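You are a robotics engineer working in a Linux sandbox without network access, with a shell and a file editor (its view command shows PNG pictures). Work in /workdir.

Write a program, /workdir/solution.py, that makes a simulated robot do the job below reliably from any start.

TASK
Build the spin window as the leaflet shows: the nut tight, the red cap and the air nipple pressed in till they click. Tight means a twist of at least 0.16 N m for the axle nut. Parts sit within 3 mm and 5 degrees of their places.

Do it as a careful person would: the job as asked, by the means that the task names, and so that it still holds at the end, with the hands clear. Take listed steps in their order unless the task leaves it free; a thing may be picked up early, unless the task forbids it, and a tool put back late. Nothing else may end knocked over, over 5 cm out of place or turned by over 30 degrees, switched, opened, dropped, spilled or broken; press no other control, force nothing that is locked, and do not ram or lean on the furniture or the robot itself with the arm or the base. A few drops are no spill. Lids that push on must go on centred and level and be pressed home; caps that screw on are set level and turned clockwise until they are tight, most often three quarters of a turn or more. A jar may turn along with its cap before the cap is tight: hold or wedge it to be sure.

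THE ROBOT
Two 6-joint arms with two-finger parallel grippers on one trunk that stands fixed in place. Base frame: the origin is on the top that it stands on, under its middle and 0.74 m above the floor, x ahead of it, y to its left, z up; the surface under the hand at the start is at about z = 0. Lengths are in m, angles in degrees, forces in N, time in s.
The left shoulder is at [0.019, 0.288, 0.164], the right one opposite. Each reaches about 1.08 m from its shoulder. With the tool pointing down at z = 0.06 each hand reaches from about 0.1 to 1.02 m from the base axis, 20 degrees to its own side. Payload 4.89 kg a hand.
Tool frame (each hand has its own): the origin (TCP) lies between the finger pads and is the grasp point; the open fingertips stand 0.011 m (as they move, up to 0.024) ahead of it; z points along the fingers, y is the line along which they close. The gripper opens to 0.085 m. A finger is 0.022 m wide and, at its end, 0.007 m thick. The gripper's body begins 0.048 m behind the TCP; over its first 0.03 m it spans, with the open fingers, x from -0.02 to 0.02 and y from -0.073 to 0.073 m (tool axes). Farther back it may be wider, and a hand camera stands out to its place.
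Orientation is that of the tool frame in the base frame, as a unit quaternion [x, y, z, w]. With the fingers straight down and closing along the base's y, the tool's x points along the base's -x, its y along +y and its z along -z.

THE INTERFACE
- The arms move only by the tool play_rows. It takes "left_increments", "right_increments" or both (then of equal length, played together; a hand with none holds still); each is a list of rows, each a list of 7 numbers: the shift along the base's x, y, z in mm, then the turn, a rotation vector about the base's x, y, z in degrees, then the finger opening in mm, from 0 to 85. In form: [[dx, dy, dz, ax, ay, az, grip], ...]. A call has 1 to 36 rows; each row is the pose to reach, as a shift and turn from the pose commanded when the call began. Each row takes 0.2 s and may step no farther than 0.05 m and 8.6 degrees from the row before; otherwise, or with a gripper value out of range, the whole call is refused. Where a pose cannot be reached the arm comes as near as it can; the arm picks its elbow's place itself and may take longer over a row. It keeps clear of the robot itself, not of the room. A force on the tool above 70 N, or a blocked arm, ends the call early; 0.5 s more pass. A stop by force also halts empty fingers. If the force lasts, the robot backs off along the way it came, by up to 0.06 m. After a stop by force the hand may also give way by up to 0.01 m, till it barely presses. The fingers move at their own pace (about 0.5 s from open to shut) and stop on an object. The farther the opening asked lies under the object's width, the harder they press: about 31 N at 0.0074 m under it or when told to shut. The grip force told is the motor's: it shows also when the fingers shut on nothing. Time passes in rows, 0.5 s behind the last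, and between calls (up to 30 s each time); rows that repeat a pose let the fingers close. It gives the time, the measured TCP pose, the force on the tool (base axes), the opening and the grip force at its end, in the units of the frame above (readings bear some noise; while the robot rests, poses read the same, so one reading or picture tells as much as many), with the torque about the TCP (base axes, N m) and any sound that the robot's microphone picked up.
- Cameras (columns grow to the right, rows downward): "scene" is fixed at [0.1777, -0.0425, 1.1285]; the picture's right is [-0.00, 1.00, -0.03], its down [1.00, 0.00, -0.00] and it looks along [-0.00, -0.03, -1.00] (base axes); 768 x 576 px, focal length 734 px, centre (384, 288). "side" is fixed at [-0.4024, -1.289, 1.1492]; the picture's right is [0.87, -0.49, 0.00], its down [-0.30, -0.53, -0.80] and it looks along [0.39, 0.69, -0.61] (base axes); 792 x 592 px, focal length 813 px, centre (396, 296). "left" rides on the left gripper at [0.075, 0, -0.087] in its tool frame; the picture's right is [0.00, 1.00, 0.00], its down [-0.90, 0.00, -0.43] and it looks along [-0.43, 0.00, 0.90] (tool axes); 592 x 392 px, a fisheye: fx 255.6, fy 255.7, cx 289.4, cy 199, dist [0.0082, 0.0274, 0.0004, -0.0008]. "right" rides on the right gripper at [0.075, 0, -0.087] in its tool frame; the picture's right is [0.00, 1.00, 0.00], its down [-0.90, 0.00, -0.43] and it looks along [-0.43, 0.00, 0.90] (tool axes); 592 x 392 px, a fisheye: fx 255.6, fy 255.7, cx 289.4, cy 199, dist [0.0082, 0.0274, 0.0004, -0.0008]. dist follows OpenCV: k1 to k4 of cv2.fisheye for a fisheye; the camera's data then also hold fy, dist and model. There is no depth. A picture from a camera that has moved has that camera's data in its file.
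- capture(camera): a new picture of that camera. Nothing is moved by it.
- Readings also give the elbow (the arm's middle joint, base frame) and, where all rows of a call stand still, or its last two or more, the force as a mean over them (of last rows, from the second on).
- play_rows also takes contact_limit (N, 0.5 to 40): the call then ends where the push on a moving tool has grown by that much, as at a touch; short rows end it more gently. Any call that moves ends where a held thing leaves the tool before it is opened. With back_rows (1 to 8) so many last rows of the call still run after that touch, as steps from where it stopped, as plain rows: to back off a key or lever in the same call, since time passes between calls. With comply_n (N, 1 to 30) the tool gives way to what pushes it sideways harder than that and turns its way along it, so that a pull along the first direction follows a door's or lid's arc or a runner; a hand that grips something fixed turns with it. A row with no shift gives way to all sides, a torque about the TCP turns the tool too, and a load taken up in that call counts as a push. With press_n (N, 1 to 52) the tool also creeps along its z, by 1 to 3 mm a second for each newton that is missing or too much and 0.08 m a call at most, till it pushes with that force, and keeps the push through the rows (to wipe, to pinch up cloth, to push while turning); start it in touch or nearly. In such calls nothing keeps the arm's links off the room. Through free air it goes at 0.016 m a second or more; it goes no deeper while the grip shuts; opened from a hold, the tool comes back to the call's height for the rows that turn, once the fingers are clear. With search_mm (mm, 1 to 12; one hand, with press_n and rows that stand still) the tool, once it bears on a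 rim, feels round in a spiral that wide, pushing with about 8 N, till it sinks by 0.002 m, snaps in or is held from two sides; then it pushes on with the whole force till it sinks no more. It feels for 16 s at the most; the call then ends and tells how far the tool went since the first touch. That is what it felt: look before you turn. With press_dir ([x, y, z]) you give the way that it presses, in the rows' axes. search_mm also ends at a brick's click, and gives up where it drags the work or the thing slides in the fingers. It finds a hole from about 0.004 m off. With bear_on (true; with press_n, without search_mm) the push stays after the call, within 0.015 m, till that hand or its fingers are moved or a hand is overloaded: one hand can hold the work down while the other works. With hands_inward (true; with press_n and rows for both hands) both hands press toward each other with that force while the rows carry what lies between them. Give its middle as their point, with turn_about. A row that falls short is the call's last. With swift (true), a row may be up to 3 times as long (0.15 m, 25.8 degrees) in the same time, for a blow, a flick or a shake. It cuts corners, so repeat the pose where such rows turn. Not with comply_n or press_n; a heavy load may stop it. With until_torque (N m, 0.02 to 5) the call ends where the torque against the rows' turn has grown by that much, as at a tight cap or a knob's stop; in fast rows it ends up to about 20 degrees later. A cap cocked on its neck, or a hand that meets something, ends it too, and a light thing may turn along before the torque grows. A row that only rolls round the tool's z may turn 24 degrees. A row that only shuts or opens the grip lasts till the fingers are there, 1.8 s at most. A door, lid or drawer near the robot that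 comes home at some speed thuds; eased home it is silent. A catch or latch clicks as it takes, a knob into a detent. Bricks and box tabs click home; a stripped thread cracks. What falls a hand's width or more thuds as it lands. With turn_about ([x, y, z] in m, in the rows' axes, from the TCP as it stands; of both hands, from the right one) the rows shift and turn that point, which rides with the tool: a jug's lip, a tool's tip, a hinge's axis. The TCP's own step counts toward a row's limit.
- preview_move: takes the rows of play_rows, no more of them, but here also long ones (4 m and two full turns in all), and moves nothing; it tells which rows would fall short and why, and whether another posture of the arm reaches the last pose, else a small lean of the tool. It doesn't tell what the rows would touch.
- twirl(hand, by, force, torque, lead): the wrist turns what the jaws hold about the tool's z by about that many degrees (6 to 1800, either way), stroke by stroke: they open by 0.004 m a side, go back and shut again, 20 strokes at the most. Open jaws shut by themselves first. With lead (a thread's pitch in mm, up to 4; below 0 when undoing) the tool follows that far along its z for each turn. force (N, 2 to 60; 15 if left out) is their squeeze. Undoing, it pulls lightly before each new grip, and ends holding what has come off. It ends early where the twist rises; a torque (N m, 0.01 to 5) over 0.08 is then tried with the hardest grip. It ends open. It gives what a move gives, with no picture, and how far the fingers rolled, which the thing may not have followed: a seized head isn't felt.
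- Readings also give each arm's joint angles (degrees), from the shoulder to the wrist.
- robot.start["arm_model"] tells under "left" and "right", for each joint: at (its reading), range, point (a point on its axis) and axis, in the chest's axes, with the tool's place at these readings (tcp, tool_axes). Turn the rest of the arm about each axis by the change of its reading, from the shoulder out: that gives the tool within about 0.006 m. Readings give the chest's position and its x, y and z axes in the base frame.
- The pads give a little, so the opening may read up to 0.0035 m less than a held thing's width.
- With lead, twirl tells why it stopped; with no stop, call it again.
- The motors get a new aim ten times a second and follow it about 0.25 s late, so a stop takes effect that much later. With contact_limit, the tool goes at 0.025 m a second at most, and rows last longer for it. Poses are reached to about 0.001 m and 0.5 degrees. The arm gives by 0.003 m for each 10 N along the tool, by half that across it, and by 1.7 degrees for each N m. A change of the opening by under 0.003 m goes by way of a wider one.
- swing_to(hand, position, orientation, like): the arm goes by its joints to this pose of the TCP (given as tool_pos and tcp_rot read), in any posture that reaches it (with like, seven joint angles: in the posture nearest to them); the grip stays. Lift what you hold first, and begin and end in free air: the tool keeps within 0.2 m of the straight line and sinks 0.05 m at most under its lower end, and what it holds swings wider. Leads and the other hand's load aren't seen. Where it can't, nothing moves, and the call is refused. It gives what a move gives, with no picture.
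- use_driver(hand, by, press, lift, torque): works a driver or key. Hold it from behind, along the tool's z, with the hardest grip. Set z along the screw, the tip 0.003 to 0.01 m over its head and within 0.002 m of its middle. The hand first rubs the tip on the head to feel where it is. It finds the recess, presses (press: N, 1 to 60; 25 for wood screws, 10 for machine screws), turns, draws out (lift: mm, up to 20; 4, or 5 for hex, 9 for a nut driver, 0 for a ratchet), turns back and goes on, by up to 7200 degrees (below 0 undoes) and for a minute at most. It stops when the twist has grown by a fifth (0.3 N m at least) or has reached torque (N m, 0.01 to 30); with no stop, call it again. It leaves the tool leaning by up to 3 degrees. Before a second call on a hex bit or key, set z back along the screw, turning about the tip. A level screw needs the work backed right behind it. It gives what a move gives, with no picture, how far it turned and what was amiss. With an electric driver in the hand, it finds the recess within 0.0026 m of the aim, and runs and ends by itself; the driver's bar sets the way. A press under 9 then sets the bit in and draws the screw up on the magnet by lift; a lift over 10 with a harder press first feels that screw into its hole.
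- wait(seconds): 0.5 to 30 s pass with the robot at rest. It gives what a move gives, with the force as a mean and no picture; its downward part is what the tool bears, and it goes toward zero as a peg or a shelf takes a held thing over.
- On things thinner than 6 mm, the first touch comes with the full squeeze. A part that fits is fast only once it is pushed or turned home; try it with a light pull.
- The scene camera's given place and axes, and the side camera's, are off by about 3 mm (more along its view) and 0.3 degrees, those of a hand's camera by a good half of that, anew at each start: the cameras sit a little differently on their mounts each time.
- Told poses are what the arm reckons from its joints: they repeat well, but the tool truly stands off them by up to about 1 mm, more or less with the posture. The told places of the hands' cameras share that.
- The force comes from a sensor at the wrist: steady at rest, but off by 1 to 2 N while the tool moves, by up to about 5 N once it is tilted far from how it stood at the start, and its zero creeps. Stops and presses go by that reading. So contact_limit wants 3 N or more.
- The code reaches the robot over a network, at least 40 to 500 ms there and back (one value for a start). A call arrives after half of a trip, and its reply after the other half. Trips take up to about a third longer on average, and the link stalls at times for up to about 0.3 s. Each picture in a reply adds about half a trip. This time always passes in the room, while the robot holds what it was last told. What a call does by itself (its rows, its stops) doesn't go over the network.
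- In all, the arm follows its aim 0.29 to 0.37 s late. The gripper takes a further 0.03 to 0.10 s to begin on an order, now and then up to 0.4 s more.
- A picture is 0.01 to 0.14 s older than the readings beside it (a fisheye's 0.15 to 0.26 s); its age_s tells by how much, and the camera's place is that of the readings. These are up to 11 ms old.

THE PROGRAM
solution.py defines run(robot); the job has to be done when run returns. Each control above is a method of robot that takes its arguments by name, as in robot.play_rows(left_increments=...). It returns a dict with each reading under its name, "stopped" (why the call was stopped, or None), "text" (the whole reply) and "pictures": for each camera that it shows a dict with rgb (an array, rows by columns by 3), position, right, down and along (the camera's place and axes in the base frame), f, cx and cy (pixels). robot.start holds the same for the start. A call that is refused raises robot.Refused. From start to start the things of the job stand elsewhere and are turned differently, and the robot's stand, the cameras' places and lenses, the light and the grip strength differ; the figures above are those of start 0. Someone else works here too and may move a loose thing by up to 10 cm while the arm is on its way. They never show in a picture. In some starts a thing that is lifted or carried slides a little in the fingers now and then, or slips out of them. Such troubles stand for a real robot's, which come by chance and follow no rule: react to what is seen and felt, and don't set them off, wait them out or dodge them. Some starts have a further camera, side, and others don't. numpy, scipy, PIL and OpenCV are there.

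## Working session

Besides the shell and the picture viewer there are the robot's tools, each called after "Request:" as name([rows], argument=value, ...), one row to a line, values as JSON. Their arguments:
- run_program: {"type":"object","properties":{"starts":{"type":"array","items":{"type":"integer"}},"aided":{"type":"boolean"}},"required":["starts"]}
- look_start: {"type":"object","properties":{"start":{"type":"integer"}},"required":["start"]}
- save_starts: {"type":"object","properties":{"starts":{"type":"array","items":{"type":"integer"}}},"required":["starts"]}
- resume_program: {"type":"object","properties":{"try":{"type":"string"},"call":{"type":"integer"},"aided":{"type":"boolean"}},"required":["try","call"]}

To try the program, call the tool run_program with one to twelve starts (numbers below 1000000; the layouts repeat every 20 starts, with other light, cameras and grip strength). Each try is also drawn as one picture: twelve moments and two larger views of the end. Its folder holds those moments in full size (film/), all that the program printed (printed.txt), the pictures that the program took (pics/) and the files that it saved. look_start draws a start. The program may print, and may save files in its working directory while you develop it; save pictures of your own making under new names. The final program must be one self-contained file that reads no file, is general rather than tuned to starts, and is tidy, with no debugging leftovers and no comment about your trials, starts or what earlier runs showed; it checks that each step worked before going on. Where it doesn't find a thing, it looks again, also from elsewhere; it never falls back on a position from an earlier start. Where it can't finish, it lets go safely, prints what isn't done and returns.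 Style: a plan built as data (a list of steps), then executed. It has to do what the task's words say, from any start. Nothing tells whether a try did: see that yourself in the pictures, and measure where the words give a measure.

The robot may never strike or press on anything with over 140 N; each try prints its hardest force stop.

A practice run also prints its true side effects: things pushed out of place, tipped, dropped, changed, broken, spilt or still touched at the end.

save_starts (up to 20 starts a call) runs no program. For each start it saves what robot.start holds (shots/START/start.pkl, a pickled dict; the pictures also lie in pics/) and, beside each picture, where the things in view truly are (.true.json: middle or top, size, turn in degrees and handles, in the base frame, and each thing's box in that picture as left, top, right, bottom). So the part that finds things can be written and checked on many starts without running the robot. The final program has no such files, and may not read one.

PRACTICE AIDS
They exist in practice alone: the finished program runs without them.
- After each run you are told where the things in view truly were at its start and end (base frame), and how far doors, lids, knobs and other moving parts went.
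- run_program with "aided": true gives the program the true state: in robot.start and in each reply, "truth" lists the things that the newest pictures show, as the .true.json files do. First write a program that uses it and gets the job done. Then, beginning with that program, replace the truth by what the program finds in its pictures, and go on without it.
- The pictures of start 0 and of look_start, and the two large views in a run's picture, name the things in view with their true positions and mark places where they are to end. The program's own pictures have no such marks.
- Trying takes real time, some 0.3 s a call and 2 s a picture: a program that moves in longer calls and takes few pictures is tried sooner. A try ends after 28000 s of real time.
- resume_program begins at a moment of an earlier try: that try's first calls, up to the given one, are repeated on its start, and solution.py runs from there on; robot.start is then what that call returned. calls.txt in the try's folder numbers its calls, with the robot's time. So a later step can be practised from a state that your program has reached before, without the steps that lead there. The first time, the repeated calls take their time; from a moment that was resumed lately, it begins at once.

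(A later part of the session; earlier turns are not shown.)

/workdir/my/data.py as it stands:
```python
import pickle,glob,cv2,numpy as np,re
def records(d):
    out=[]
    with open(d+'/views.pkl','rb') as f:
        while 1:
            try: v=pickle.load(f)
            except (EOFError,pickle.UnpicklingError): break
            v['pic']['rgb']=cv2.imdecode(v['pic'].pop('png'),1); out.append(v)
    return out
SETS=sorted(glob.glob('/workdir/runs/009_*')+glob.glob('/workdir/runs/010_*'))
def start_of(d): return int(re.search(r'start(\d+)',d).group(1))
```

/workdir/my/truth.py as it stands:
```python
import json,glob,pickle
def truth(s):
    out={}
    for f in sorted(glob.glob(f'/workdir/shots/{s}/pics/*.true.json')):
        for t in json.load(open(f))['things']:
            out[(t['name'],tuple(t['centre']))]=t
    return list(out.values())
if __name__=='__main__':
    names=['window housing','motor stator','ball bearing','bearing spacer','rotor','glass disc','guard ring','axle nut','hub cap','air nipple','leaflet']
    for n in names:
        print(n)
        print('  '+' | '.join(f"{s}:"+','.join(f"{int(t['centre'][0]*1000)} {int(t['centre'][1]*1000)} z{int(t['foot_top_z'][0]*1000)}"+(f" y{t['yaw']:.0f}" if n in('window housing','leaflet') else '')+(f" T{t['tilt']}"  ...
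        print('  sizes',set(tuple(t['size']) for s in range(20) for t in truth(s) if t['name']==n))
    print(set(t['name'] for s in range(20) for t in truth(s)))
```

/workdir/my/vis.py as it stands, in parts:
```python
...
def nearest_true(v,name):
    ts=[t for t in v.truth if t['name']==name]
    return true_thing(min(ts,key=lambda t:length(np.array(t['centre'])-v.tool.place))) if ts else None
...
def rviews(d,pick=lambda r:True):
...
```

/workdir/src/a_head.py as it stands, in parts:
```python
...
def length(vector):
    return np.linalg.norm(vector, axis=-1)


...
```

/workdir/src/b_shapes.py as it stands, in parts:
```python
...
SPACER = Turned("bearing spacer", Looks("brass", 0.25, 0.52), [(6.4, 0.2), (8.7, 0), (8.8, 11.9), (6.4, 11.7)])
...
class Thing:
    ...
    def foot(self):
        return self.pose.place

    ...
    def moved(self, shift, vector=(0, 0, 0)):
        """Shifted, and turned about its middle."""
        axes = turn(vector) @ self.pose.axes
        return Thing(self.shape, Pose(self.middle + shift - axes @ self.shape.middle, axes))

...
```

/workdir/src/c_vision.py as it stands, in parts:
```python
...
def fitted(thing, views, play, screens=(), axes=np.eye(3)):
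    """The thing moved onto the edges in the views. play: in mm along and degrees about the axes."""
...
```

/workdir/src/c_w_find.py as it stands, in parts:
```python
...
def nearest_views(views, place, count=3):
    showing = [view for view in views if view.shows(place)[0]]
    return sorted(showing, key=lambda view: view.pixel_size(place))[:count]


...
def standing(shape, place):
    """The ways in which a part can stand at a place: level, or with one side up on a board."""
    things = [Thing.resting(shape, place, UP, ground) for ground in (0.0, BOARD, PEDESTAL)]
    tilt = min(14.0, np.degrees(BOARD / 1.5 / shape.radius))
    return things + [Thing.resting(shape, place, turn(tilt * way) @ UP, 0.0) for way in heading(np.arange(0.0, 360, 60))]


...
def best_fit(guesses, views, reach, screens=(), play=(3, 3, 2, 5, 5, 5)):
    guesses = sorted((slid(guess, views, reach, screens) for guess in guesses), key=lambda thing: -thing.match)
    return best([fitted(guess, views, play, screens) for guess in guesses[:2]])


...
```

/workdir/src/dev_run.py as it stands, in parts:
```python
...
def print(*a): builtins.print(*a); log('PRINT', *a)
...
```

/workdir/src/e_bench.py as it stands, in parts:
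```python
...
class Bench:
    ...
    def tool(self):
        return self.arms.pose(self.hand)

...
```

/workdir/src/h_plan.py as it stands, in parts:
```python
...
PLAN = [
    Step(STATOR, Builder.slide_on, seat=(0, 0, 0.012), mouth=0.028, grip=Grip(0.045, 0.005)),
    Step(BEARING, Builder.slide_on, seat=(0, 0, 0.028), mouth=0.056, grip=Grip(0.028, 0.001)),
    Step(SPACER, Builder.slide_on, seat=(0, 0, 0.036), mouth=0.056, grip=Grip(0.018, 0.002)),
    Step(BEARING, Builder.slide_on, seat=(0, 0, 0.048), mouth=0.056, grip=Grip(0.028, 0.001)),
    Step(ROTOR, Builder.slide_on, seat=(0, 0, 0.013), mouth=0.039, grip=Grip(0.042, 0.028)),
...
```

View /workdir/my/o.png

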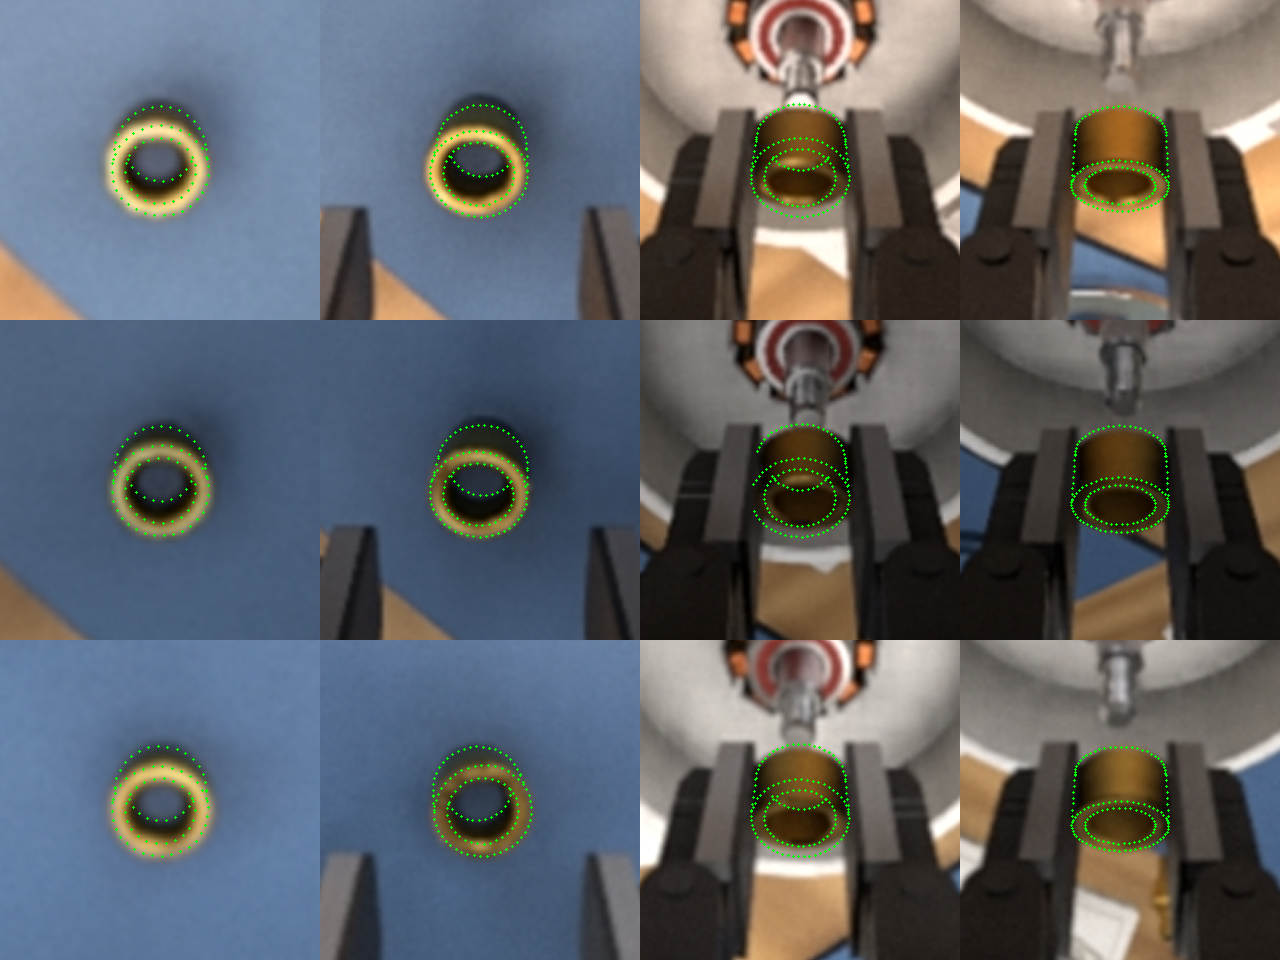

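```bash
cd /workdir; awk '/>do motor stator/,/>do ball/' runs/012_start48/log.txt | grep -v -e preview -e wait -e '>measure' -e capture| cut -c1-220 | head -36
```

```text
 >do motor stator
  >pick motor stator foot [105.83  51.28  -1.3 ] tilt 1.1 m 0.47 
   >close_in motor stator foot [105.83  51.28  -1.3 ] tilt 1.1 m 0.47 
    >go_over motor stator foot [105.83  51.28  -1.3 ] tilt 1.1 m 0.47  
  #79 t=116.3 play l 2x[0.0, 0.0, 0.0, 0.0, 0.0, 0.0, 61.0]  -> [240.9, -9.5, 139.4] F [-0.2, -0.2, -0.1] Tz 0.03 g 61.1 0.0
  #81 t=122.5 play l 25x[-135.2, 60.7, 0.6, 0.9, 0.3, -190.0, 61.0]  -> [105.2, 52.1, 140.2] F [-0.9, -0.3, 0.0] Tz 0.03 g 61.1 0.2
  #84 t=125.9 play l 3x[-0.7, 0.1, -89.5, 0.4, -0.5, 0.3, 61.0]  -> [105.4, 52.2, 51.2] F [0.4, -0.1, 0.1] Tz 0.03 g 61.1 0.1
   <close_in motor stator foot [105.98  52.13   0.02] tilt 0.0 m 0.66 
  #88 t=129.8 play l 4x[0.6, -0.1, -7.3, -0.2, 1.0, -15.0, 61.0]  -> [105.6, 51.7, 43.7] F [-0.5, -0.3, -0.1] Tz 0.04 g 61.1 0.0
  #89 t=132.0 play l 6x[0.4, 0.4, -16.6, -0.4, -0.0, 0.2, 61.0] {'contact_limit': 4.0} -> [106.4, 51.8, 27.3] F [-0.5, -0.1, -0.3] Tz 0.05 g 61.1 0.0
  #90 t=134.0 play l 2x[0.0, 0.0, 0.0, 0.0, 0.0, 0.0, 37.0]  -> [106.4, 51.8, 27.4] F [0.0, -0.5, 0.0] Tz 0.04 g 45.5 27.2
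  #91 t=135.7 play l 4x[0.1, 0.1, 25.0, 0.0, -0.0, -0.0, 37.0]  -> [106.1, 51.9, 52.1] F [0.3, -0.4, -1.0] Tz 0.01 g 34.8 0.0
  !pick Setback('the motor stator is not in the fingers')
PRINT motor stator: the motor stator is not in the fingers
  #92 t=137.0 play l 2x[0.0, 0.0, 0.0, 0.0, 0.0, 0.0, 42.8]  -> [106.1, 51.9, 52.1] F [0.6, -0.7, -0.7] Tz 0.02 g 42.9 0.1
  >search motor stator 
  #94 t=139.8 play l 8x[-3.5, -19.7, 157.9, 0.2, -0.1, 34.4, 42.8]  -> [102.6, 32.4, 209.7] F [-0.1, -0.2, -0.7] Tz 0.03 g 42.9 0.1
      TRUE motor stator [106.0, 50.0, 7.0] [0.0, 0.014] tilt 0 yaw 122.0
  #98 t=145.3 play l 13x[23.2, 16.0, 0.5, 0.1, 0.1, 90.6, 42.8]  -> [125.8, 48.2, 210.1] F [-0.3, -1.0, 0.0] Tz 0.03 g 42.9 0.1
  #102 t=150.7 play l 12x[-12.9, 22.5, -0.2, -0.2, -0.4, 79.6, 42.8]  -> [112.8, 71.0, 210.1] F [-0.1, -0.6, -0.2] Tz 0.03 g 42.9 0.0
  <search motor stator foot [106.43  53.13   0.55] tilt 11.2 m 0.54 
  >pick motor stator foot [106.43  53.13   0.55] tilt 11.2 m 0.54 
   >close_in motor stator foot [106.43  53.13   0.55] tilt 11.2 m 0.54 
    >go_over motor stator foot [106.43  53.13   0.55] tilt 11.2 m 0.54  
  #105 t=154.3 play l 2x[0.0, 0.0, 0.0, 0.0, 0.0, 0.0, 61.0]  -> [112.9, 70.9, 210.1] F [-0.1, -0.3, -0.3] Tz 0.01 g 60.7 0.0
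  #107 t=156.1 play l 3x[-6.9, -19.1, -70.1, -0.0, 0.3, -15.0, 61.0]  -> [105.8, 52.0, 139.4] F [-1.0, 0.0, -0.6] Tz 0.02 g 60.7 0.1
  #110 t=159.4 play l 3x[-2.8, -9.7, -88.0, 10.8, -3.6, -0.0, 61.0]  -> [103.5, 41.7, 52.2] F [-0.7, -0.7, -0.2] Tz 0.03 g 60.7 0.0
      TRUE motor stator [95.0, -21.0, 7.0] [0.0, 0.014] tilt 0 yaw 117.0
    >search motor stator 
  #114 t=167.3 play l 24x[-1.0, -9.7, 157.7, 1.4, 15.7, -154.4, 61.0]  -> [102.5, 32.5, 209.9] F [-0.2, -0.3, 0.1] Tz 0.03 g 60.7 0.1
  #118 t=172.9 play l 13x[23.8, 15.5, 0.1, -0.0, -0.3, 90.1, 61.0]  -> [125.7, 48.1, 209.8] F [-0.1, -0.8, -0.4] Tz 0.01 g 60.7 0.1
  #122 t=178.3 play l 12x[-13.0, 22.5, 0.3, -0.0, 0.3, 80.1, 61.0]  -> [113.5, 70.2, 210.3] F [0.1, -0.5, -1.0] Tz 0.01 g 60.7 0.1
    <search motor stator foot [ 94.69 -20.29  -2.15] tilt 3.0 m 0.48 
    >go_over motor stator foot [ 94.69 -20.29  -2.15] tilt 3.0 m 0.48  
  #126 t=184.7 play l 16x[-19.1, -90.2, -70.3, -0.0, -0.0, -115.2, 61.0]  -> [94.1, -19.7, 139.9] F [-0.5, -0.5, -0.4] Tz 0.02 g 60.7 0.0
    >search motor stator 
```

```bash
cd /workdir; awk '/>do air nipple/,/real/' runs/012_start49/log.txt | grep -v -e preview -e wait -e '>measure' -e capture -e '>c' -e '>l'| cut -c1-200 | sed -n '8,50p'; grep -h heard runs/012_*/log.txt | sed 's/.*heard/heard/' | sort | uniq -c
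```

```text
  #425 t=575.4 play r 3x[0.1, -1.2, -7.5, 0.7, 0.1, -15.0, 30.5]  -> [170.2, 118.2, 74.5] F [-0.8, -0.7, 0.5] Tz 0.0 g 30.3 0.1
  #426 t=578.1 play r 10x[0.0, -0.0, -33.0, 0.0, 0.1, -0.1, 30.5] {'contact_limit': 4.0} -> [170.1, 118.1, 41.6] F [-0.2, -0.6, 0.4] Tz 0.0 g 30.3 0.0
  #427 t=579.4 play r 2x[0.0, 0.0, 0.0, 0.0, 0.0, 0.0, 6.5]  -> [170.1, 118.1, 41.7] F [-0.3, -0.4, 0.6] Tz 0.0 g 15.6 21.6
  #428 t=580.9 play r 4x[-0.0, 0.1, 25.0, 0.0, 0.0, 0.0, 6.5]  -> [170.0, 117.9, 66.4] F [-0.5, -0.4, -0.8] Tz -0.01 g 15.6 21.1
  #430 t=584.2 play r 12x[210.4, -81.2, 84.3, 0.0, 0.0, 45.3, 6.5]  -> [380.9, 36.8, 151.0] F [-0.1, 0.2, -0.3] Tz -0.01 g 15.6 21.4
      TRUE air nipple [380.0, 37.0, 130.0] [0.109, 0.151] tilt 0 yaw 48.0
    HELD air nipple was [ 0.    0.11 41.7 ] [-0.16 -0.03] m 0.00 firm [ 0.24 -0.07 41.7 ] [-0.12 -0.03] m 0.46 loose [-0.56 -0.21 41.93] [1.14 0.17] m 0.44 col 0.90
     <measure_housing 0.0004 window housing foot [286.2   39.     0.01] tilt 0.0 m 0.88
    <correction 0.0003 
  #433 t=586.5 play r 1x[-0.2, -0.2, -5.0, 0.1, 0.0, 0.0, 6.5]  -> [380.5, 36.8, 145.5] F [-0.4, 0.0, 0.0] Tz 0.01 g 15.6 20.9
  #434 t=590.0 play r 14x[-0.2, -0.0, -62.8, 0.1, 0.0, 0.0, 6.5] {'contact_limit': 4.0} -> [380.5, 37.0, 82.4] F [-0.1, -0.5, -0.1] Tz -0.01 g 15.6 21.1
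      TRUE air nipple [380.0, 37.0, 62.0] [0.041, 0.083] tilt 0 yaw 48.0
    HELD air nipple was [ 0.24 -0.11 41.7 ] [-0.13  0.03] m 0.00 firm [ 0.09 -0.06 41.71] [-0.1   0.01] m 0.45 loose [ 5.55 -0.2  39.05] [-4.71  0.17] m 0.49 col 0.90
     <measure_housing 0.0004 window housing foot [286.27  38.61   0.01] tilt 0.0 m 0.85
    <correction 0.0004 
  #437 t=592.8 play r 3x[-0.2, -0.4, -4.6, 0.1, 0.1, 0.0, 6.5] {'contact_limit': 4.0} -> [380.3, 35.7, 78.1] F [0.1, -0.1, 0.5] Tz 0.01 g 15.6 21.1
  #438 t=594.1 play r 4x[-0.1, 0.7, -8.4, 0.1, 0.1, 0.0, 6.5] {'contact_limit': 4.0} -> [380.3, 36.5, 74.7] F [0.1, -0.3, -0.3] Tz 0.01 g 15.6 21.0 stopped in row 4 (right hand): touch
  #439 t=596.7 play r 2x[0.0, 0.0, 0.0, 0.0, 0.0, 0.0, 6.5] {'press_n': 8, 'search_mm': 2.5} -> [380.4, 36.3, 61.7] F [0.2, -0.8, 0.2] Tz -0.01 g 15.6 21.2 the right tool went since the first touch: [
  #440 t=597.6 play r 1x[0.0, 0.0, -1.0, -0.0, -0.0, 0.0, 6.5] {'contact_limit': 4.0} -> [380.5, 36.3, 61.7] F [-0.3, -0.8, 2.9] Tz -0.01 g 15.6 20.5
  #441 t=599.9 play r 8x[0.0, 0.0, 0.0, 0.0, 0.0, 0.0, 6.5] {'press_n': 12} -> [380.7, 36.4, 61.4] F [-2.7, -3.1, 12.0] Tz 0.08 g 15.6 21.2 heard: snap
  >release
  #442 t=601.6 play r 2x[0.0, 0.0, 0.0, 0.0, 0.0, 0.0, 23.6]  -> [380.6, 36.4, 61.1] F [-0.1, -0.7, -0.2] Tz 0.01 g 23.5 0.1 heard: pop
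  #443 t=603.1 play r 4x[0.0, 0.0, 50.4, -0.0, -0.0, 0.0, 23.6]  -> [380.5, 36.3, 107.4] F [0.0, -0.5, 0.0] Tz -0.03 g 23.5 0.0
PRINT air nipple: the air nipple did not click in
  #444 t=604.4 play r 2x[0.0, 0.0, 0.0, 0.0, 0.0, 0.0, 31.5]  -> [380.5, 36.3, 107.3] F [0.1, -0.2, -0.1] Tz -0.02 g 31.6 0.1
  >search air nipple 
  #446 t=607.5 play r 11x[-3.5, 19.7, 102.7, -0.2, -0.6, 69.8, 31.5]  -> [376.8, 55.6, 209.5] F [-0.7, -0.3, -0.5] Tz -0.01 g 31.6 0.0
      TRUE air nipple [380.0, 37.0, 41.0] [0.02, 0.062] tilt 0 yaw 46.0
  #450 t=612.2 play r 13x[23.3, -15.8, 0.5, -0.1, -0.0, -90.0, 31.5]  -> [400.0, 40.2, 210.6] F [0.1, -0.4, 0.0] Tz 0.02 g 31.6 0.0
  #454 t=616.7 play r 12x[-12.7, -22.9, -0.5, 0.3, -0.0, -80.0, 31.5]  -> [387.6, 17.6, 210.4] F [-0.2, 0.0, 0.4] Tz 0.01 g 31.6 0.0
  <search air nipple foot [380.71  36.21  17.26] tilt 0.7 m 0.66 
  >pick air nipple foot [380.71  36.21  17.26] tilt 0.7 m 0.66 
    >go_over air nipple foot [380.71  36.21  17.26] tilt 0.7 m 0.66  
  #457 t=619.4 play r 2x[0.0, 0.0, 0.0, 0.0, 0.0, 0.0, 30.5]  -> [387.7, 17.5, 210.3] F [-0.3, -0.2, 0.3] Tz 0.01 g 30.9 0.0
  #459 t=621.6 play r 7x[-7.2, 18.6, -50.7, -0.3, -0.1, 45.0, 30.5]  -> [380.4, 35.9, 159.9] F [0.3, -0.6, 0.5] Tz 0.03 g 30.9 0.0
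  #462 t=624.3 play r 3x[0.0, 0.3, -60.1, 0.4, -0.7, -0.1, 30.5]  -> [380.2, 35.9, 99.8] F [-0.6, 0.0, 0.3] Tz 0.0 g 30.9 0.0
   <close_in air nipple foot [381.45  36.83  19.41] tilt 2.3 m 0.54 
  #466 t=626.8 play r 1x[-1.8, 0.0, -5.9, 0.2, -1.5, -0.0, 30.5]  -> [377.9, 35.9, 93.3] F [0.1, 0.0, 0.5] Tz 0.01 g 30.9 0.1
  #467 t=629.5 play r 10x[1.9, 0.5, -32.4, 0.3, 0.2, 0.0, 30.5] {'contact_limit': 4.0} -> [380.3, 37.0, 60.8] F [0.6, -0.7, 0.4] Tz 0.01 g 30.9 0.1
  #468 t=631.2 play r 2x[0.0, 0.0, 0.0, 0.0, 0.0, 0.0, 6.5]  -> [379.9, 36.6, 60.9] F [-1.5, -2.8, 1.7] Tz 0.1 g 15.3 23.2 heard: snap
  #469 t=632.8 play r 4x[-0.9, -0.2, 25.0, -0.0, 0.0, 0.0, 6.5]  -> [379.6, 36.4, 86.2] F [-0.3, -0.3, -0.2] Tz 0.0 g 14.3 22.1 heard: pop
  #471 t=635.8 play r 11x[0.5, 0.1, 64.3, -1.9, 1.8, 54.9, 6.5]  -> [380.2, 36.6, 150.1] F [-0.1, -0.3, 0.0] Tz -0.01 g 14.3 17.5
      TRUE air nipple [380.0, 37.0, 130.0] [0.109, 0.152] tilt 2 yaw 88.0
      2 heard: pop
      9 heard: snap
      1 heard: snap stopped in row 2 (left hand): it sank and bears again, or is held from two sides
      1 heard: snap stopped in row 2 (right hand): it sank and bears again, or is held from two sides
      1 heard: snap stopped in row 4 (right hand): touch
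```

```bash
cd /workdir; for f in runs/011_* runs/012_*; do if grep -q ">do air nipple" $f/log.txt; then echo $f; awk '/>do air nipple/,/real/' $f/log.txt | grep -e play -e TRUE| grep -B2 -A2 -e heard -e search_mm | sed -e "s/{'contact_limit': 4.0}/CL/" -e 's/the [a-z]* tool went since the first touch/went/' | cut -c1-260; fi; done; cat runs/012_start49/printed.txt
```

```text
runs/011_start41
  #427 t=617.3 play r 3x[-0.1, 0.2, -5.1, 0.5, 0.1, 0.0, 6.5] CL -> [92.0, -141.5, 77.4] F [0.1, -0.2, -0.3] Tz 0.01 g 14.1 23.6
  #428 t=618.6 play r 3x[0.2, -0.6, -7.5, -0.1, 0.1, 0.0, 6.5] CL -> [92.1, -142.4, 70.4] F [-0.9, -0.7, -0.5] Tz 0.01 g 14.1 23.4
  #429 t=620.3 play r 4x[0.0, 0.0, -9.5, -0.0, 0.0, 0.0, 6.5] CL -> [92.2, -142.3, 62.2] F [-0.1, 0.8, -3.3] Tz 0.05 g 14.1 23.6 heard: snap stopped in row 4 (right hand): touch
  #430 t=621.7 play r 2x[0.0, 0.0, 0.0, 0.0, 0.0, 0.0, 18.5]  -> [92.0, -142.5, 63.4] F [-0.9, 0.0, -0.5] Tz 0.02 g 17.9 0.2
  #431 t=623.1 play r 2x[0.0, 0.0, 0.0, 0.0, 0.0, 0.0, 6.5]  -> [92.0, -142.5, 63.3] F [-0.8, -0.2, -1.1] Tz 0.01 g 14.1 23.7 heard: pop
  #432 t=624.8 play r 9x[0.0, 0.0, 3.0, -0.0, 0.0, -0.0, 6.5] {'contact_limit': 3} -> [92.3, -142.1, 64.3] F [-0.7, 0.2, -0.3] Tz 0.01 g 14.1 23.7 stopped in row 5 (right hand): touch
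  #434 t=627.3 play r 2x[0.0, 0.0, 0.0, 0.0, 0.0, 0.0, 22.1]  -> [92.2, -142.3, 63.4] F [-0.8, -0.2, -1.1] Tz 0.02 g 22.1 0.1
runs/011_start43
  #473 t=740.8 play r 3x[-0.3, -0.3, -4.7, -0.3, -0.3, 0.0, 6.5] CL -> [329.6, -177.8, 78.1] F [-0.5, -0.6, 0.5] Tz -0.01 g 15.9 24.2
  #474 t=742.6 play r 4x[-0.4, -0.2, -8.5, 0.2, 0.1, -0.0, 6.5] CL -> [329.0, -178.0, 70.2] F [1.7, 1.1, 1.3] Tz -0.01 g 15.9 24.4
  #475 t=744.4 play r 4x[0.0, 0.0, -9.6, -0.0, -0.0, -0.0, 6.5] CL -> [328.9, -178.0, 61.8] F [1.7, 0.4, -0.9] Tz -0.03 g 15.9 24.2 heard: snap stopped in row 4 (right hand): touch
  #476 t=745.8 play r 2x[0.0, 0.0, 0.0, 0.0, 0.0, 0.0, 18.5]  -> [328.3, -178.2, 62.7] F [0.4, 0.2, 0.6] Tz -0.02 g 18.8 0.2
  #477 t=747.3 play r 2x[0.0, 0.0, 0.0, 0.0, 0.0, 0.0, 6.5]  -> [328.7, -178.4, 62.9] F [1.0, -0.8, 0.3] Tz -0.03 g 15.9 27.5
runs/012_start46
  #457 t=706.6 play r 3x[0.1, -0.3, -5.1, -0.1, -0.0, 0.0, 6.5] CL -> [343.6, -12.6, 77.6] F [0.8, 0.1, -0.2] Tz 0.01 g 14.0 23.3
  #458 t=708.1 play r 3x[-0.0, 0.4, -8.0, -0.0, -0.1, 0.0, 6.5] CL -> [344.0, -12.1, 69.3] F [0.8, 0.3, -0.2] Tz 0.02 g 14.0 22.9
  #459 t=710.1 play r 4x[0.0, 0.0, -8.7, 0.0, -0.0, -0.0, 6.5] CL -> [344.0, -12.1, 62.0] F [-0.1, 0.3, -1.7] Tz 0.0 g 14.0 23.2 heard: snap stopped in row 4 (right hand): touch
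  #460 t=712.0 play r 2x[0.0, 0.0, 0.0, 0.0, 0.0, 0.0, 22.0]  -> [343.9, -11.9, 63.2] F [0.4, 0.8, -0.2] Tz 0.01 g 22.0 0.1
  #461 t=713.7 play r 4x[0.0, 0.0, 49.0, 0.0, -0.0, -0.0, 22.0]  -> [343.7, -12.1, 112.0] F [0.9, 0.3, -0.5] Tz -0.02 g 22.0 0.1
runs/012_start49
  #437 t=592.8 play r 3x[-0.2, -0.4, -4.6, 0.1, 0.1, 0.0, 6.5] CL -> [380.3, 35.7, 78.1] F [0.1, -0.1, 0.5] Tz 0.01 g 15.6 21.1
  #438 t=594.1 play r 4x[-0.1, 0.7, -8.4, 0.1, 0.1, 0.0, 6.5] CL -> [380.3, 36.5, 74.7] F [0.1, -0.3, -0.3] Tz 0.01 g 15.6 21.0 stopped in row 4 (right hand): touch
  #439 t=596.7 play r 2x[0.0, 0.0, 0.0, 0.0, 0.0, 0.0, 6.5] {'press_n': 8, 'search_mm': 2.5} -> [380.4, 36.3, 61.7] F [0.2, -0.8, 0.2] Tz -0.01 g 15.6 21.2 went: [0.0002, -0.0001, -0.001] stopped in row 2 (right hand): it sank and bears again, or is held from 
  #440 t=597.6 play r 1x[0.0, 0.0, -1.0, -0.0, -0.0, 0.0, 6.5] CL -> [380.5, 36.3, 61.7] F [-0.3, -0.8, 2.9] Tz -0.01 g 15.6 20.5
  #441 t=599.9 play r 8x[0.0, 0.0, 0.0, 0.0, 0.0, 0.0, 6.5] {'press_n': 12} -> [380.7, 36.4, 61.4] F [-2.7, -3.1, 12.0] Tz 0.08 g 15.6 21.2 heard: snap
  #442 t=601.6 play r 2x[0.0, 0.0, 0.0, 0.0, 0.0, 0.0, 23.6]  -> [380.6, 36.4, 61.1] F [-0.1, -0.7, -0.2] Tz 0.01 g 23.5 0.1 heard: pop
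  #443 t=603.1 play r 4x[0.0, 0.0, 50.4, -0.0, -0.0, 0.0, 23.6]  -> [380.5, 36.3, 107.4] F [0.0, -0.5, 0.0] Tz -0.03 g 23.5 0.0
  #444 t=604.4 play r 2x[0.0, 0.0, 0.0, 0.0, 0.0, 0.0, 31.5]  -> [380.5, 36.3, 107.3] F [0.1, -0.2, -0.1] Tz -0.02 g 31.6 0.1
--
  #466 t=626.8 play r 1x[-1.8, 0.0, -5.9, 0.2, -1.5, -0.0, 30.5]  -> [377.9, 35.9, 93.3] F [0.1, 0.0, 0.5] Tz 0.01 g 30.9 0.1
  #467 t=629.5 play r 10x[1.9, 0.5, -32.4, 0.3, 0.2, 0.0, 30.5] CL -> [380.3, 37.0, 60.8] F [0.6, -0.7, 0.4] Tz 0.01 g 30.9 0.1
  #468 t=631.2 play r 2x[0.0, 0.0, 0.0, 0.0, 0.0, 0.0, 6.5]  -> [379.9, 36.6, 60.9] F [-1.5, -2.8, 1.7] Tz 0.1 g 15.3 23.2 heard: snap
  #469 t=632.8 play r 4x[-0.9, -0.2, 25.0, -0.0, 0.0, 0.0, 6.5]  -> [379.6, 36.4, 86.2] F [-0.3, -0.3, -0.2] Tz 0.0 g 14.3 22.1 heard: pop
  #471 t=635.8 play r 11x[0.5, 0.1, 64.3, -1.9, 1.8, 54.9, 6.5]  -> [380.2, 36.6, 150.1] F [-0.1, -0.3, 0.0] Tz -0.01 g 14.3 17.5
      TRUE air nipple [380.0, 37.0, 130.0] [0.109, 0.152] tilt 2 yaw 88.0
--
  #478 t=644.4 play r 3x[-0.6, -0.1, -4.5, 0.1, 0.2, -0.0, 6.5] CL -> [379.1, 36.0, 77.5] F [0.0, -0.5, 0.5] Tz 0.01 g 14.3 17.2
  #479 t=645.8 play r 4x[0.3, -0.5, -8.0, 0.1, 0.2, -0.0, 6.5] CL -> [379.0, 36.0, 74.5] F [-0.1, -0.3, 0.5] Tz 0.01 g 13.9 17.3 stopped in row 4 (right hand): touch
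  #480 t=652.2 play r 2x[0.0, 0.0, 0.0, 0.0, 0.0, 0.0, 6.5] {'press_n': 8, 'search_mm': 2.5} -> [380.5, 36.7, 60.1] F [-0.8, -1.5, 0.6] Tz 0.01 g 13.9 17.6 went: [0.0015, 0.0007, -0.0143] heard: snap stopped in row 2 (right hand): it sank and bears again, or i
  #481 t=653.9 play r 2x[0.0, 0.0, 0.0, 0.0, 0.0, 0.0, 21.9]  -> [380.5, 36.7, 60.1] F [-0.5, -0.7, 0.2] Tz 0.0 g 22.1 0.1
  #482 t=655.5 play r 4x[0.0, 0.0, 50.4, 0.0, 0.0, 0.0, 21.9]  -> [380.2, 36.6, 110.8] F [0.3, -0.1, -0.5] Tz 0.01 g 22.1 0.2
runs/012_start51
  #435 t=687.9 play l 3x[-0.5, 0.1, -5.1, 0.1, -0.1, 0.0, 6.5] CL -> [223.2, -27.4, 78.0] F [-0.2, 0.3, 0.4] Tz 0.02 g 14.0 23.3
  #436 t=689.4 play l 4x[-0.1, -1.0, -8.6, -0.0, 0.3, -0.0, 6.5] CL -> [223.0, -28.2, 74.3] F [-0.7, 0.6, -0.7] Tz 0.01 g 14.0 23.6 stopped in row 4 (left hand): touch
  #437 t=692.0 play l 2x[0.0, 0.0, 0.0, 0.0, 0.0, 0.0, 6.5] {'press_n': 8, 'search_mm': 2.5} -> [223.5, -28.1, 61.4] F [-0.6, -0.1, 1.3] Tz 0.05 g 14.0 22.9 went: [0.0001, 0.0003, -0.0007] heard: snap stopped in row 2 (left hand): it sank and bears again, or i
  #438 t=693.5 play l 2x[0.0, 0.0, 0.0, 0.0, 0.0, 0.0, 22.0]  -> [223.5, -28.0, 61.4] F [-0.4, 0.3, 0.4] Tz 0.02 g 22.0 0.1
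  #439 t=695.2 play l 4x[0.0, 0.0, 50.4, 0.0, 0.0, -0.0, 22.0]  -> [223.4, -27.7, 112.1] F [-0.4, 0.5, -0.5] Tz 0.0 g 22.0 0.0
runs/012_start58
  #436 t=557.9 play r 3x[-0.4, 0.3, -7.9, -0.2, 0.2, 0.0, 6.5] CL -> [321.5, -70.6, 69.7] F [2.3, -1.8, 1.1] Tz -0.01 g 15.6 21.4
  #437 t=559.8 play r 4x[0.0, 0.0, -9.1, 0.0, 0.0, -0.0, 6.5] CL -> [322.2, -70.7, 62.8] F [0.0, -0.1, 1.4] Tz 0.0 g 15.6 21.1 stopped in row 4 (right hand): touch
  #438 t=562.0 play r 8x[0.0, 0.0, 0.0, 0.0, 0.0, 0.0, 6.5] {'press_n': 12} -> [322.5, -70.7, 61.4] F [0.7, -2.9, 11.4] Tz -0.09 g 15.2 20.8 heard: snap
  #439 t=563.8 play r 2x[0.0, 0.0, 0.0, 0.0, 0.0, 0.0, 23.2]  -> [322.5, -70.7, 61.4] F [0.4, -0.3, 1.0] Tz -0.01 g 23.1 0.0
  #440 t=565.2 play r 4x[0.0, 0.0, 50.2, 0.0, 0.0, 0.0, 23.2]  -> [321.5, -71.0, 107.5] F [0.6, -0.6, -0.3] Tz -0.01 g 23.1 0.0
bearing spacer: not seated
air nipple: the air nipple did not click in
The spin window is built.
```

```bash
cd /workdir
cat > my/t14.py <<'E'
from vis import *
from multiprocessing import Pool
def f(d):
    out=[]
    V=rviews(d,lambda r:r['tag'].endswith('close_in') or r['tag']=='survey')
    last={v.hand:v.mount for v in V}
    O=[v for v in V if v.tag=='survey']; C=[v for v in V if v.tag!='survey']
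    for v in O: v.mount=last[v.hand]
    O=[v for v in O if any(c.hand==v.hand for c in C)]
    for a,b in zip(C,C[1:]):
        if b.n-a.n!=3: continue
        s=PLAN[len(a.fixtures)].shape; t=nearest_true(b,s.name)
        if t is None or length((t.middle-b.tool.place)[:2])>0.07: continue
        row=f'{s.name[:12]:12} {d[-2:]} true tilt {t.t["tilt"]:3} z {t.t["foot_top_z"][0]*1000:3.0f}'
        for vs in ([a,b],[a,b]+nearest_views(O,t.middle,2)):
            G=standing(s,t.middle)
            L=best_fit(G[:3],vs,0.004,play=(3,3,.1,.01,.01,.01)); T=fitted(best_fit(G[3:],vs,0.004),vs,(3,3,3,5,5,5))
            row+=f' | level {L.match:.2f} z {L.foot[2]*1000:2.0f} e {length((L.middle-t.middle)[:2])*1000:.1f} tilted {T.match-L.match:+.2f} {T.tilt:4.1f} bot {T.bottom*1000:4.1f}'
        out.append((t.t['tilt']>0 or s is SPACER or T.match-L.match>0.03,row))
    return out
with Pool(8) as p: R=sum(p.map(f,sorted(glob.glob('/workdir/runs/012_*'))),[])
print(len(R)); print('\n'.join(sorted(r for k,r in R if k)))
E
python my/t14.py; awk '/>do rotor/,/real/' runs/012_start48/log.txt | cut -c1-200 | head -12
```

```text
81
bearing spac 40 true tilt   0 z  14 | level 0.83 z 14 e 0.5 tilted +0.00 17.6 bot  7.6 | level 0.82 z 14 e 0.4 tilted -0.00  0.8 bot 13.5
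bearing spac 42 true tilt   0 z  14 | level 0.82 z 14 e 0.9 tilted +0.03 16.2 bot  8.1 | level 0.83 z 14 e 0.9 tilted -0.00  0.8 bot 13.7
bearing spac 44 true tilt   0 z  14 | level 0.81 z 14 e 0.3 tilted -0.00  1.0 bot 13.8 | level 0.82 z 14 e 0.1 tilted +0.00  3.0 bot 12.9
bearing spac 45 true tilt   0 z  14 | level 0.83 z 14 e 0.7 tilted -0.08 11.4 bot  3.4 | level 0.83 z 14 e 0.7 tilted -0.08  9.9 bot  6.8
bearing spac 46 true tilt   0 z  14 | level 0.81 z 14 e 0.3 tilted -0.36 13.3 bot  2.1 | level 0.81 z 14 e 0.3 tilted -0.34 18.2 bot  2.6
bearing spac 46 true tilt   0 z  14 | level 0.82 z 14 e 1.0 tilted -0.00  1.1 bot 13.4 | level 0.82 z 14 e 1.0 tilted -0.01  1.3 bot 13.1
bearing spac 47 true tilt   0 z  14 | level 0.80 z 14 e 0.3 tilted +0.04 20.7 bot  6.7 | level 0.80 z 14 e 0.3 tilted -0.18 16.5 bot  4.1
bearing spac 48 true tilt   0 z  14 | level 0.77 z 14 e 0.6 tilted -0.26 25.5 bot  0.7 | level 0.74 z 14 e 0.3 tilted -0.32 21.1 bot  0.4
bearing spac 48 true tilt   0 z  14 | level 0.80 z 14 e 1.1 tilted +0.02 14.9 bot  8.4 | level 0.77 z 14 e 1.1 tilted -0.00 15.7 bot 10.4
bearing spac 49 true tilt   0 z  14 | level 0.79 z 14 e 0.6 tilted -0.26 21.9 bot -0.0 | level 0.80 z 14 e 0.4 tilted -0.27 22.9 bot  2.4
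bearing spac 49 true tilt   0 z  14 | level 0.81 z 14 e 0.5 tilted -0.14 21.1 bot -5.2 | level 0.81 z 14 e 0.4 tilted +0.00  1.9 bot 12.8
bearing spac 50 true tilt   0 z  14 | level 0.80 z 14 e 0.8 tilted -0.09 20.2 bot -4.1 | level 0.79 z 14 e 0.9 tilted -0.17 18.9 bot -0.7
bearing spac 51 true tilt   0 z  14 | level 0.83 z 14 e 0.6 tilted +0.02 19.5 bot  8.7 | level 0.83 z 14 e 0.5 tilted -0.15 11.7 bot  7.5
bearing spac 58 true tilt   0 z  14 | level 0.83 z 14 e 0.6 tilted -0.07  8.2 bot  5.2 | level 0.81 z 14 e 0.5 tilted -0.01  0.5 bot 13.4
glass disc   46 true tilt   5 z  -2 | level 0.69 z  0 e 1.2 tilted +0.11  4.9 bot  1.1 | level 0.69 z  0 e 0.7 tilted +0.07  5.2 bot  0.3
motor stator 47 true tilt  15 z  -3 | level 0.51 z  8 e 2.2 tilted +0.14 13.4 bot -0.6 | level 0.51 z  0 e 1.0 tilted +0.12 13.5 bot -0.7
rotor        45 true tilt  13 z  -1 | level 0.46 z 14 e 2.1 tilted +0.25 13.4 bot -0.0 | level 0.46 z  8 e 1.7 tilted +0.25 13.6 bot -0.8
rotor        49 true tilt  10 z  -2 | level 0.49 z  0 e 1.7 tilted +0.19  9.8 bot -0.8 | level 0.54 z  8 e 1.6 tilted +0.20  9.7 bot -0.9
rotor        58 true tilt  14 z  -2 | level 0.48 z  0 e 5.3 tilted +0.31 13.6 bot -0.1 | level 0.50 z  0 e 4.6 tilted +0.30 13.5 bot -0.4
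 >do rotor
  >pick rotor foot [140.38 296.25   4.26] tilt 9.5 m 0.75 
   >close_in rotor foot [140.38 296.25   4.26] tilt 9.5 m 0.75 
    >go_over rotor foot [140.38 296.25   4.26] tilt 9.5 m 0.75  
  #265 t=407.2 play l 36x[-615.3, 725.1, 160.0, -0.2, -0.1, 172.7, 36.1]  -> [-379.1, 696.1, 270.4] F [-0.4, 0.2, -0.4] Tz 0.04 g 35.9 0.0
  #266 t=412.9 play r 24x[801.0, 275.5, 0.2, 0.5, 0.1, 148.2, 25.0]  -> [420.1, -419.6, 270.5] F [-0.5, -0.1, 0.1] Tz 0.01 g 24.8 0.1
  #267 t=414.6 play r 2x[0.0, 0.0, 0.0, 0.0, 0.0, 0.0, 58.0]  -> [420.3, -420.0, 270.4] F [-0.7, -0.4, -0.6] Tz 0.02 g 57.7 0.0
  #268 preview right hand would fall short: row 29, 30, 31 (row 29: the arm row 29: the arm would meet the other arm; short by 0.014 m and 2.0 deg
  #269 preview right hand would fall short: row 28, 29, 30, 31 (row 28: the row 28: the arm would meet the other arm; short by 0.023 m and 4.0 deg
  #270 preview right hand would fall short: row 29, 30, 31 (row 29: the arm row 29: the arm would meet the other arm; short by 0.017 m and 3.0 deg
  #271 preview right hand would fall short: row 29, 30, 31 (row 29: the arm row 29: the arm would meet the other arm; short by 0.017 m and 3.0 deg
  #272 preview right hand would fall short: row 28, 29, 30, 31 (row 28: the row 28: the arm would meet the other arm; short by 0.025 m and 4.0 deg
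```

```bash
cd /workdir; for s in 40 46 58; do awk '/>do axle nut/,/>do hub/' runs/012_start$s/log.txt | grep -e play -e '>tighten' -e '>release'| grep -B5 -A9 '>tighten' | sed -e "s/{'contact_limit': 4.0}/CL/" -e 's/play . //' | cut -c1-190; echo; done; for f in runs/012_*; do awk '/>tighten/,/<tighten/' $f/log.txt | grep -o 'Tz [-0-9.]*' | tr '\n' ' '; echo; done | grep Tz
```

```text
  #342 t=451.1 15x[0.0, 0.0, 0.0, -0.0, -0.0, -300.0, 24.5] {'press_n': 3, 'until_torque': 0.12} -> [291.4, -28.7, 99.9] F [-0.1, -0.1, 0.3] Tz -0.24 g 29.6 12.9 stopped in row 5 (left hand)
  #343 t=452.3 2x[0.0, 0.0, 0.0, 0.0, 0.0, 0.0, 45.5]  -> [291.4, -28.7, 99.8] F [0.0, 0.3, 0.2] Tz -0.03 g 45.2 0.0
  #346 t=455.3 5x[0.0, 0.0, 0.0, -0.1, 0.2, -91.6, 45.5] {'swift': True} -> [291.4, -28.4, 100.7] F [-0.3, -0.3, -0.2] Tz 0.0 g 45.2 0.0
  #347 t=456.1 1x[0.0, -0.3, 0.1, 0.0, 0.0, 0.1, 45.5]  -> [291.4, -28.4, 100.8] F [-0.3, 0.4, 0.1] Tz -0.01 g 45.2 0.0
  #348 t=457.4 2x[0.0, 0.0, 0.0, 0.0, 0.0, 0.0, 17.5]  -> [291.5, -28.2, 100.9] F [0.0, 1.4, 0.2] Tz -0.02 g 29.2 23.9
  >tighten
  #349 t=458.7 3x[0.0, 0.0, 0.0, -0.0, -0.0, -3.0, 17.5]  -> [291.5, -28.1, 100.9] F [0.3, 0.3, 0.2] Tz 0.13 g 29.2 23.9
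  #350 t=459.9 3x[0.0, 0.0, 0.0, -0.0, -0.0, -3.0, 17.5]  -> [291.5, -28.1, 100.9] F [-0.6, 0.0, 0.3] Tz 0.28 g 28.7 24.1
  >release
  #351 t=461.2 2x[0.0, 0.0, 0.0, 0.0, 0.0, 0.0, 36.7]  -> [291.5, -28.1, 100.9] F [-0.6, 0.0, 0.8] Tz -0.02 g 36.4 0.0
  #352 t=462.4 3x[0.0, 0.0, 36.6, 0.0, 0.0, -0.0, 36.7]  -> [291.5, -28.7, 137.1] F [-0.3, -0.4, 0.4] Tz -0.03 g 36.4 0.1
  #353 t=463.3 1x[-0.1, 0.0, 0.0, 0.1, 0.1, 0.0, 36.7]  -> [291.5, -28.7, 137.0] F [-0.2, 0.2, 0.1] Tz -0.03 g 36.4 0.0

  #340 t=524.0 15x[0.0, 0.0, 0.0, -0.0, -0.0, -300.0, 24.5] {'press_n': 3, 'until_torque': 0.12} -> [337.4, 81.0, 100.0] F [0.1, -0.3, -0.3] Tz -0.22 g 28.8 14.2 stopped in row 5 (left hand)
  #341 t=525.5 2x[0.0, 0.0, 0.0, 0.0, 0.0, 0.0, 45.5]  -> [337.3, 81.0, 100.7] F [-0.3, 0.0, 0.1] Tz -0.01 g 46.1 0.1
  #344 t=529.0 4x[0.0, 0.0, 0.0, 0.3, 0.1, -84.0, 45.5] {'swift': True} -> [337.1, 81.1, 100.6] F [-0.2, -0.2, 0.5] Tz -0.01 g 46.1 0.1
  #345 t=530.1 1x[-0.1, -0.0, 0.2, 0.3, 0.2, 0.3, 45.5]  -> [337.2, 81.0, 100.6] F [-0.3, -0.3, 0.1] Tz 0.01 g 46.1 0.1
  #346 t=531.6 2x[0.0, 0.0, 0.0, 0.0, 0.0, 0.0, 17.5]  -> [337.2, 81.1, 100.7] F [0.0, 0.9, 0.7] Tz 0.0 g 29.5 27.3
  >tighten
  #347 t=533.1 3x[0.0, 0.0, 0.0, -0.0, -0.0, -3.0, 17.5]  -> [337.2, 81.1, 100.7] F [0.0, 0.0, 0.1] Tz 0.11 g 29.5 27.1
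  #348 t=534.6 3x[0.0, 0.0, 0.0, -0.0, -0.0, -3.0, 17.5]  -> [337.2, 81.2, 100.7] F [0.1, 0.2, 0.5] Tz 0.04 g 29.3 26.5
  #349 t=536.1 3x[0.0, 0.0, 0.0, -0.0, -0.0, -3.0, 17.5]  -> [337.3, 81.1, 100.7] F [-0.2, -0.2, 0.3] Tz 0.22 g 28.8 26.8
  #350 t=537.6 3x[0.0, 0.0, 0.0, -0.0, -0.0, -3.0, 17.5]  -> [337.3, 81.1, 100.7] F [-0.3, 0.3, 0.6] Tz 0.29 g 28.8 26.5
  >release
  #351 t=539.1 2x[0.0, 0.0, 0.0, 0.0, 0.0, 0.0, 36.8]  -> [337.3, 81.1, 100.6] F [-0.5, 0.2, 0.2] Tz -0.01 g 36.4 0.1
  #352 t=540.6 3x[0.0, 0.0, 37.0, -0.0, 0.0, -0.0, 36.8]  -> [337.2, 81.2, 137.6] F [-0.3, 0.0, -0.2] Tz -0.01 g 36.4 0.0
  #353 t=541.8 1x[-0.2, -0.1, 0.0, -0.2, 0.2, -0.0, 36.8]  -> [337.3, 81.2, 137.5] F [0.1, 0.1, -0.1] Tz 0.0 g 36.4 0.0

  #338 t=436.1 15x[0.0, 0.0, 0.0, -0.0, -0.0, -300.0, 24.5] {'press_n': 3, 'until_torque': 0.12} -> [227.9, -59.8, 100.3] F [-0.6, 0.0, 0.9] Tz -0.09 g 28.8 15.7 stopped in row 5 (left hand)
  #339 t=437.4 2x[0.0, 0.0, 0.0, 0.0, 0.0, 0.0, 45.5]  -> [227.9, -59.8, 100.2] F [0.2, 0.0, 0.4] Tz 0.01 g 45.5 0.1
  #342 t=440.2 4x[0.0, 0.0, 0.0, -0.1, -0.2, -81.2, 45.5] {'swift': True} -> [227.9, -59.8, 100.2] F [-0.4, 0.1, 0.5] Tz -0.01 g 45.5 0.0
  #343 t=441.1 1x[-0.2, 0.0, 0.6, -0.0, -0.3, 0.0, 45.5]  -> [227.7, -59.7, 101.2] F [-0.5, 0.1, 0.0] Tz -0.01 g 45.5 0.0
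  #344 t=442.4 2x[0.0, 0.0, 0.0, 0.0, 0.0, 0.0, 17.5]  -> [227.7, -59.7, 101.2] F [-0.5, 0.0, 0.4] Tz -0.03 g 29.7 29.9
  >tighten
  #345 t=443.6 3x[0.0, 0.0, 0.0, -0.0, -0.0, -3.0, 17.5]  -> [227.7, -59.7, 101.2] F [-1.1, -0.2, 0.6] Tz 0.12 g 29.7 29.9
  #346 t=444.9 3x[0.0, 0.0, 0.0, -0.0, -0.0, -3.0, 17.5]  -> [227.7, -59.6, 101.2] F [-0.4, 0.1, 0.3] Tz 0.06 g 29.3 29.9
  #347 t=446.2 3x[0.0, 0.0, 0.0, -0.0, -0.0, -3.0, 17.5]  -> [227.8, -59.6, 101.2] F [-0.3, 0.0, 0.1] Tz 0.24 g 28.8 30.1
  #348 t=447.5 3x[0.0, 0.0, 0.0, -0.0, -0.0, -3.0, 17.5]  -> [227.8, -59.6, 101.2] F [-0.9, 0.4, 0.2] Tz 0.28 g 28.8 29.5
  >release
  #349 t=448.8 2x[0.0, 0.0, 0.0, 0.0, 0.0, 0.0, 36.8]  -> [227.8, -59.6, 101.2] F [-0.9, 0.1, -0.1] Tz 0.0 g 36.3 0.1
  #350 t=450.1 3x[0.0, 0.0, 36.3, 0.0, 0.0, 0.0, 36.8]  -> [227.7, -59.7, 137.3] F [-0.4, -0.2, -0.1] Tz -0.02 g 36.3 0.2
  #351 t=451.0 1x[0.0, -0.1, 0.0, 0.3, 0.2, 0.0, 36.8]  -> [227.7, -59.7, 137.2] F [-0.4, -0.2, 0.1] Tz -0.01 g 36.3 0.1

Tz 0.13 Tz 0.28 
Tz 0.31 
Tz 0.11 Tz 0.04 Tz 0.22 Tz 0.29 
Tz 0.09 Tz 0.02 Tz 0.25 Tz 0.28 
Tz 0.31 
Tz 0.12 Tz 0.06 Tz 0.24 Tz 0.28 
```

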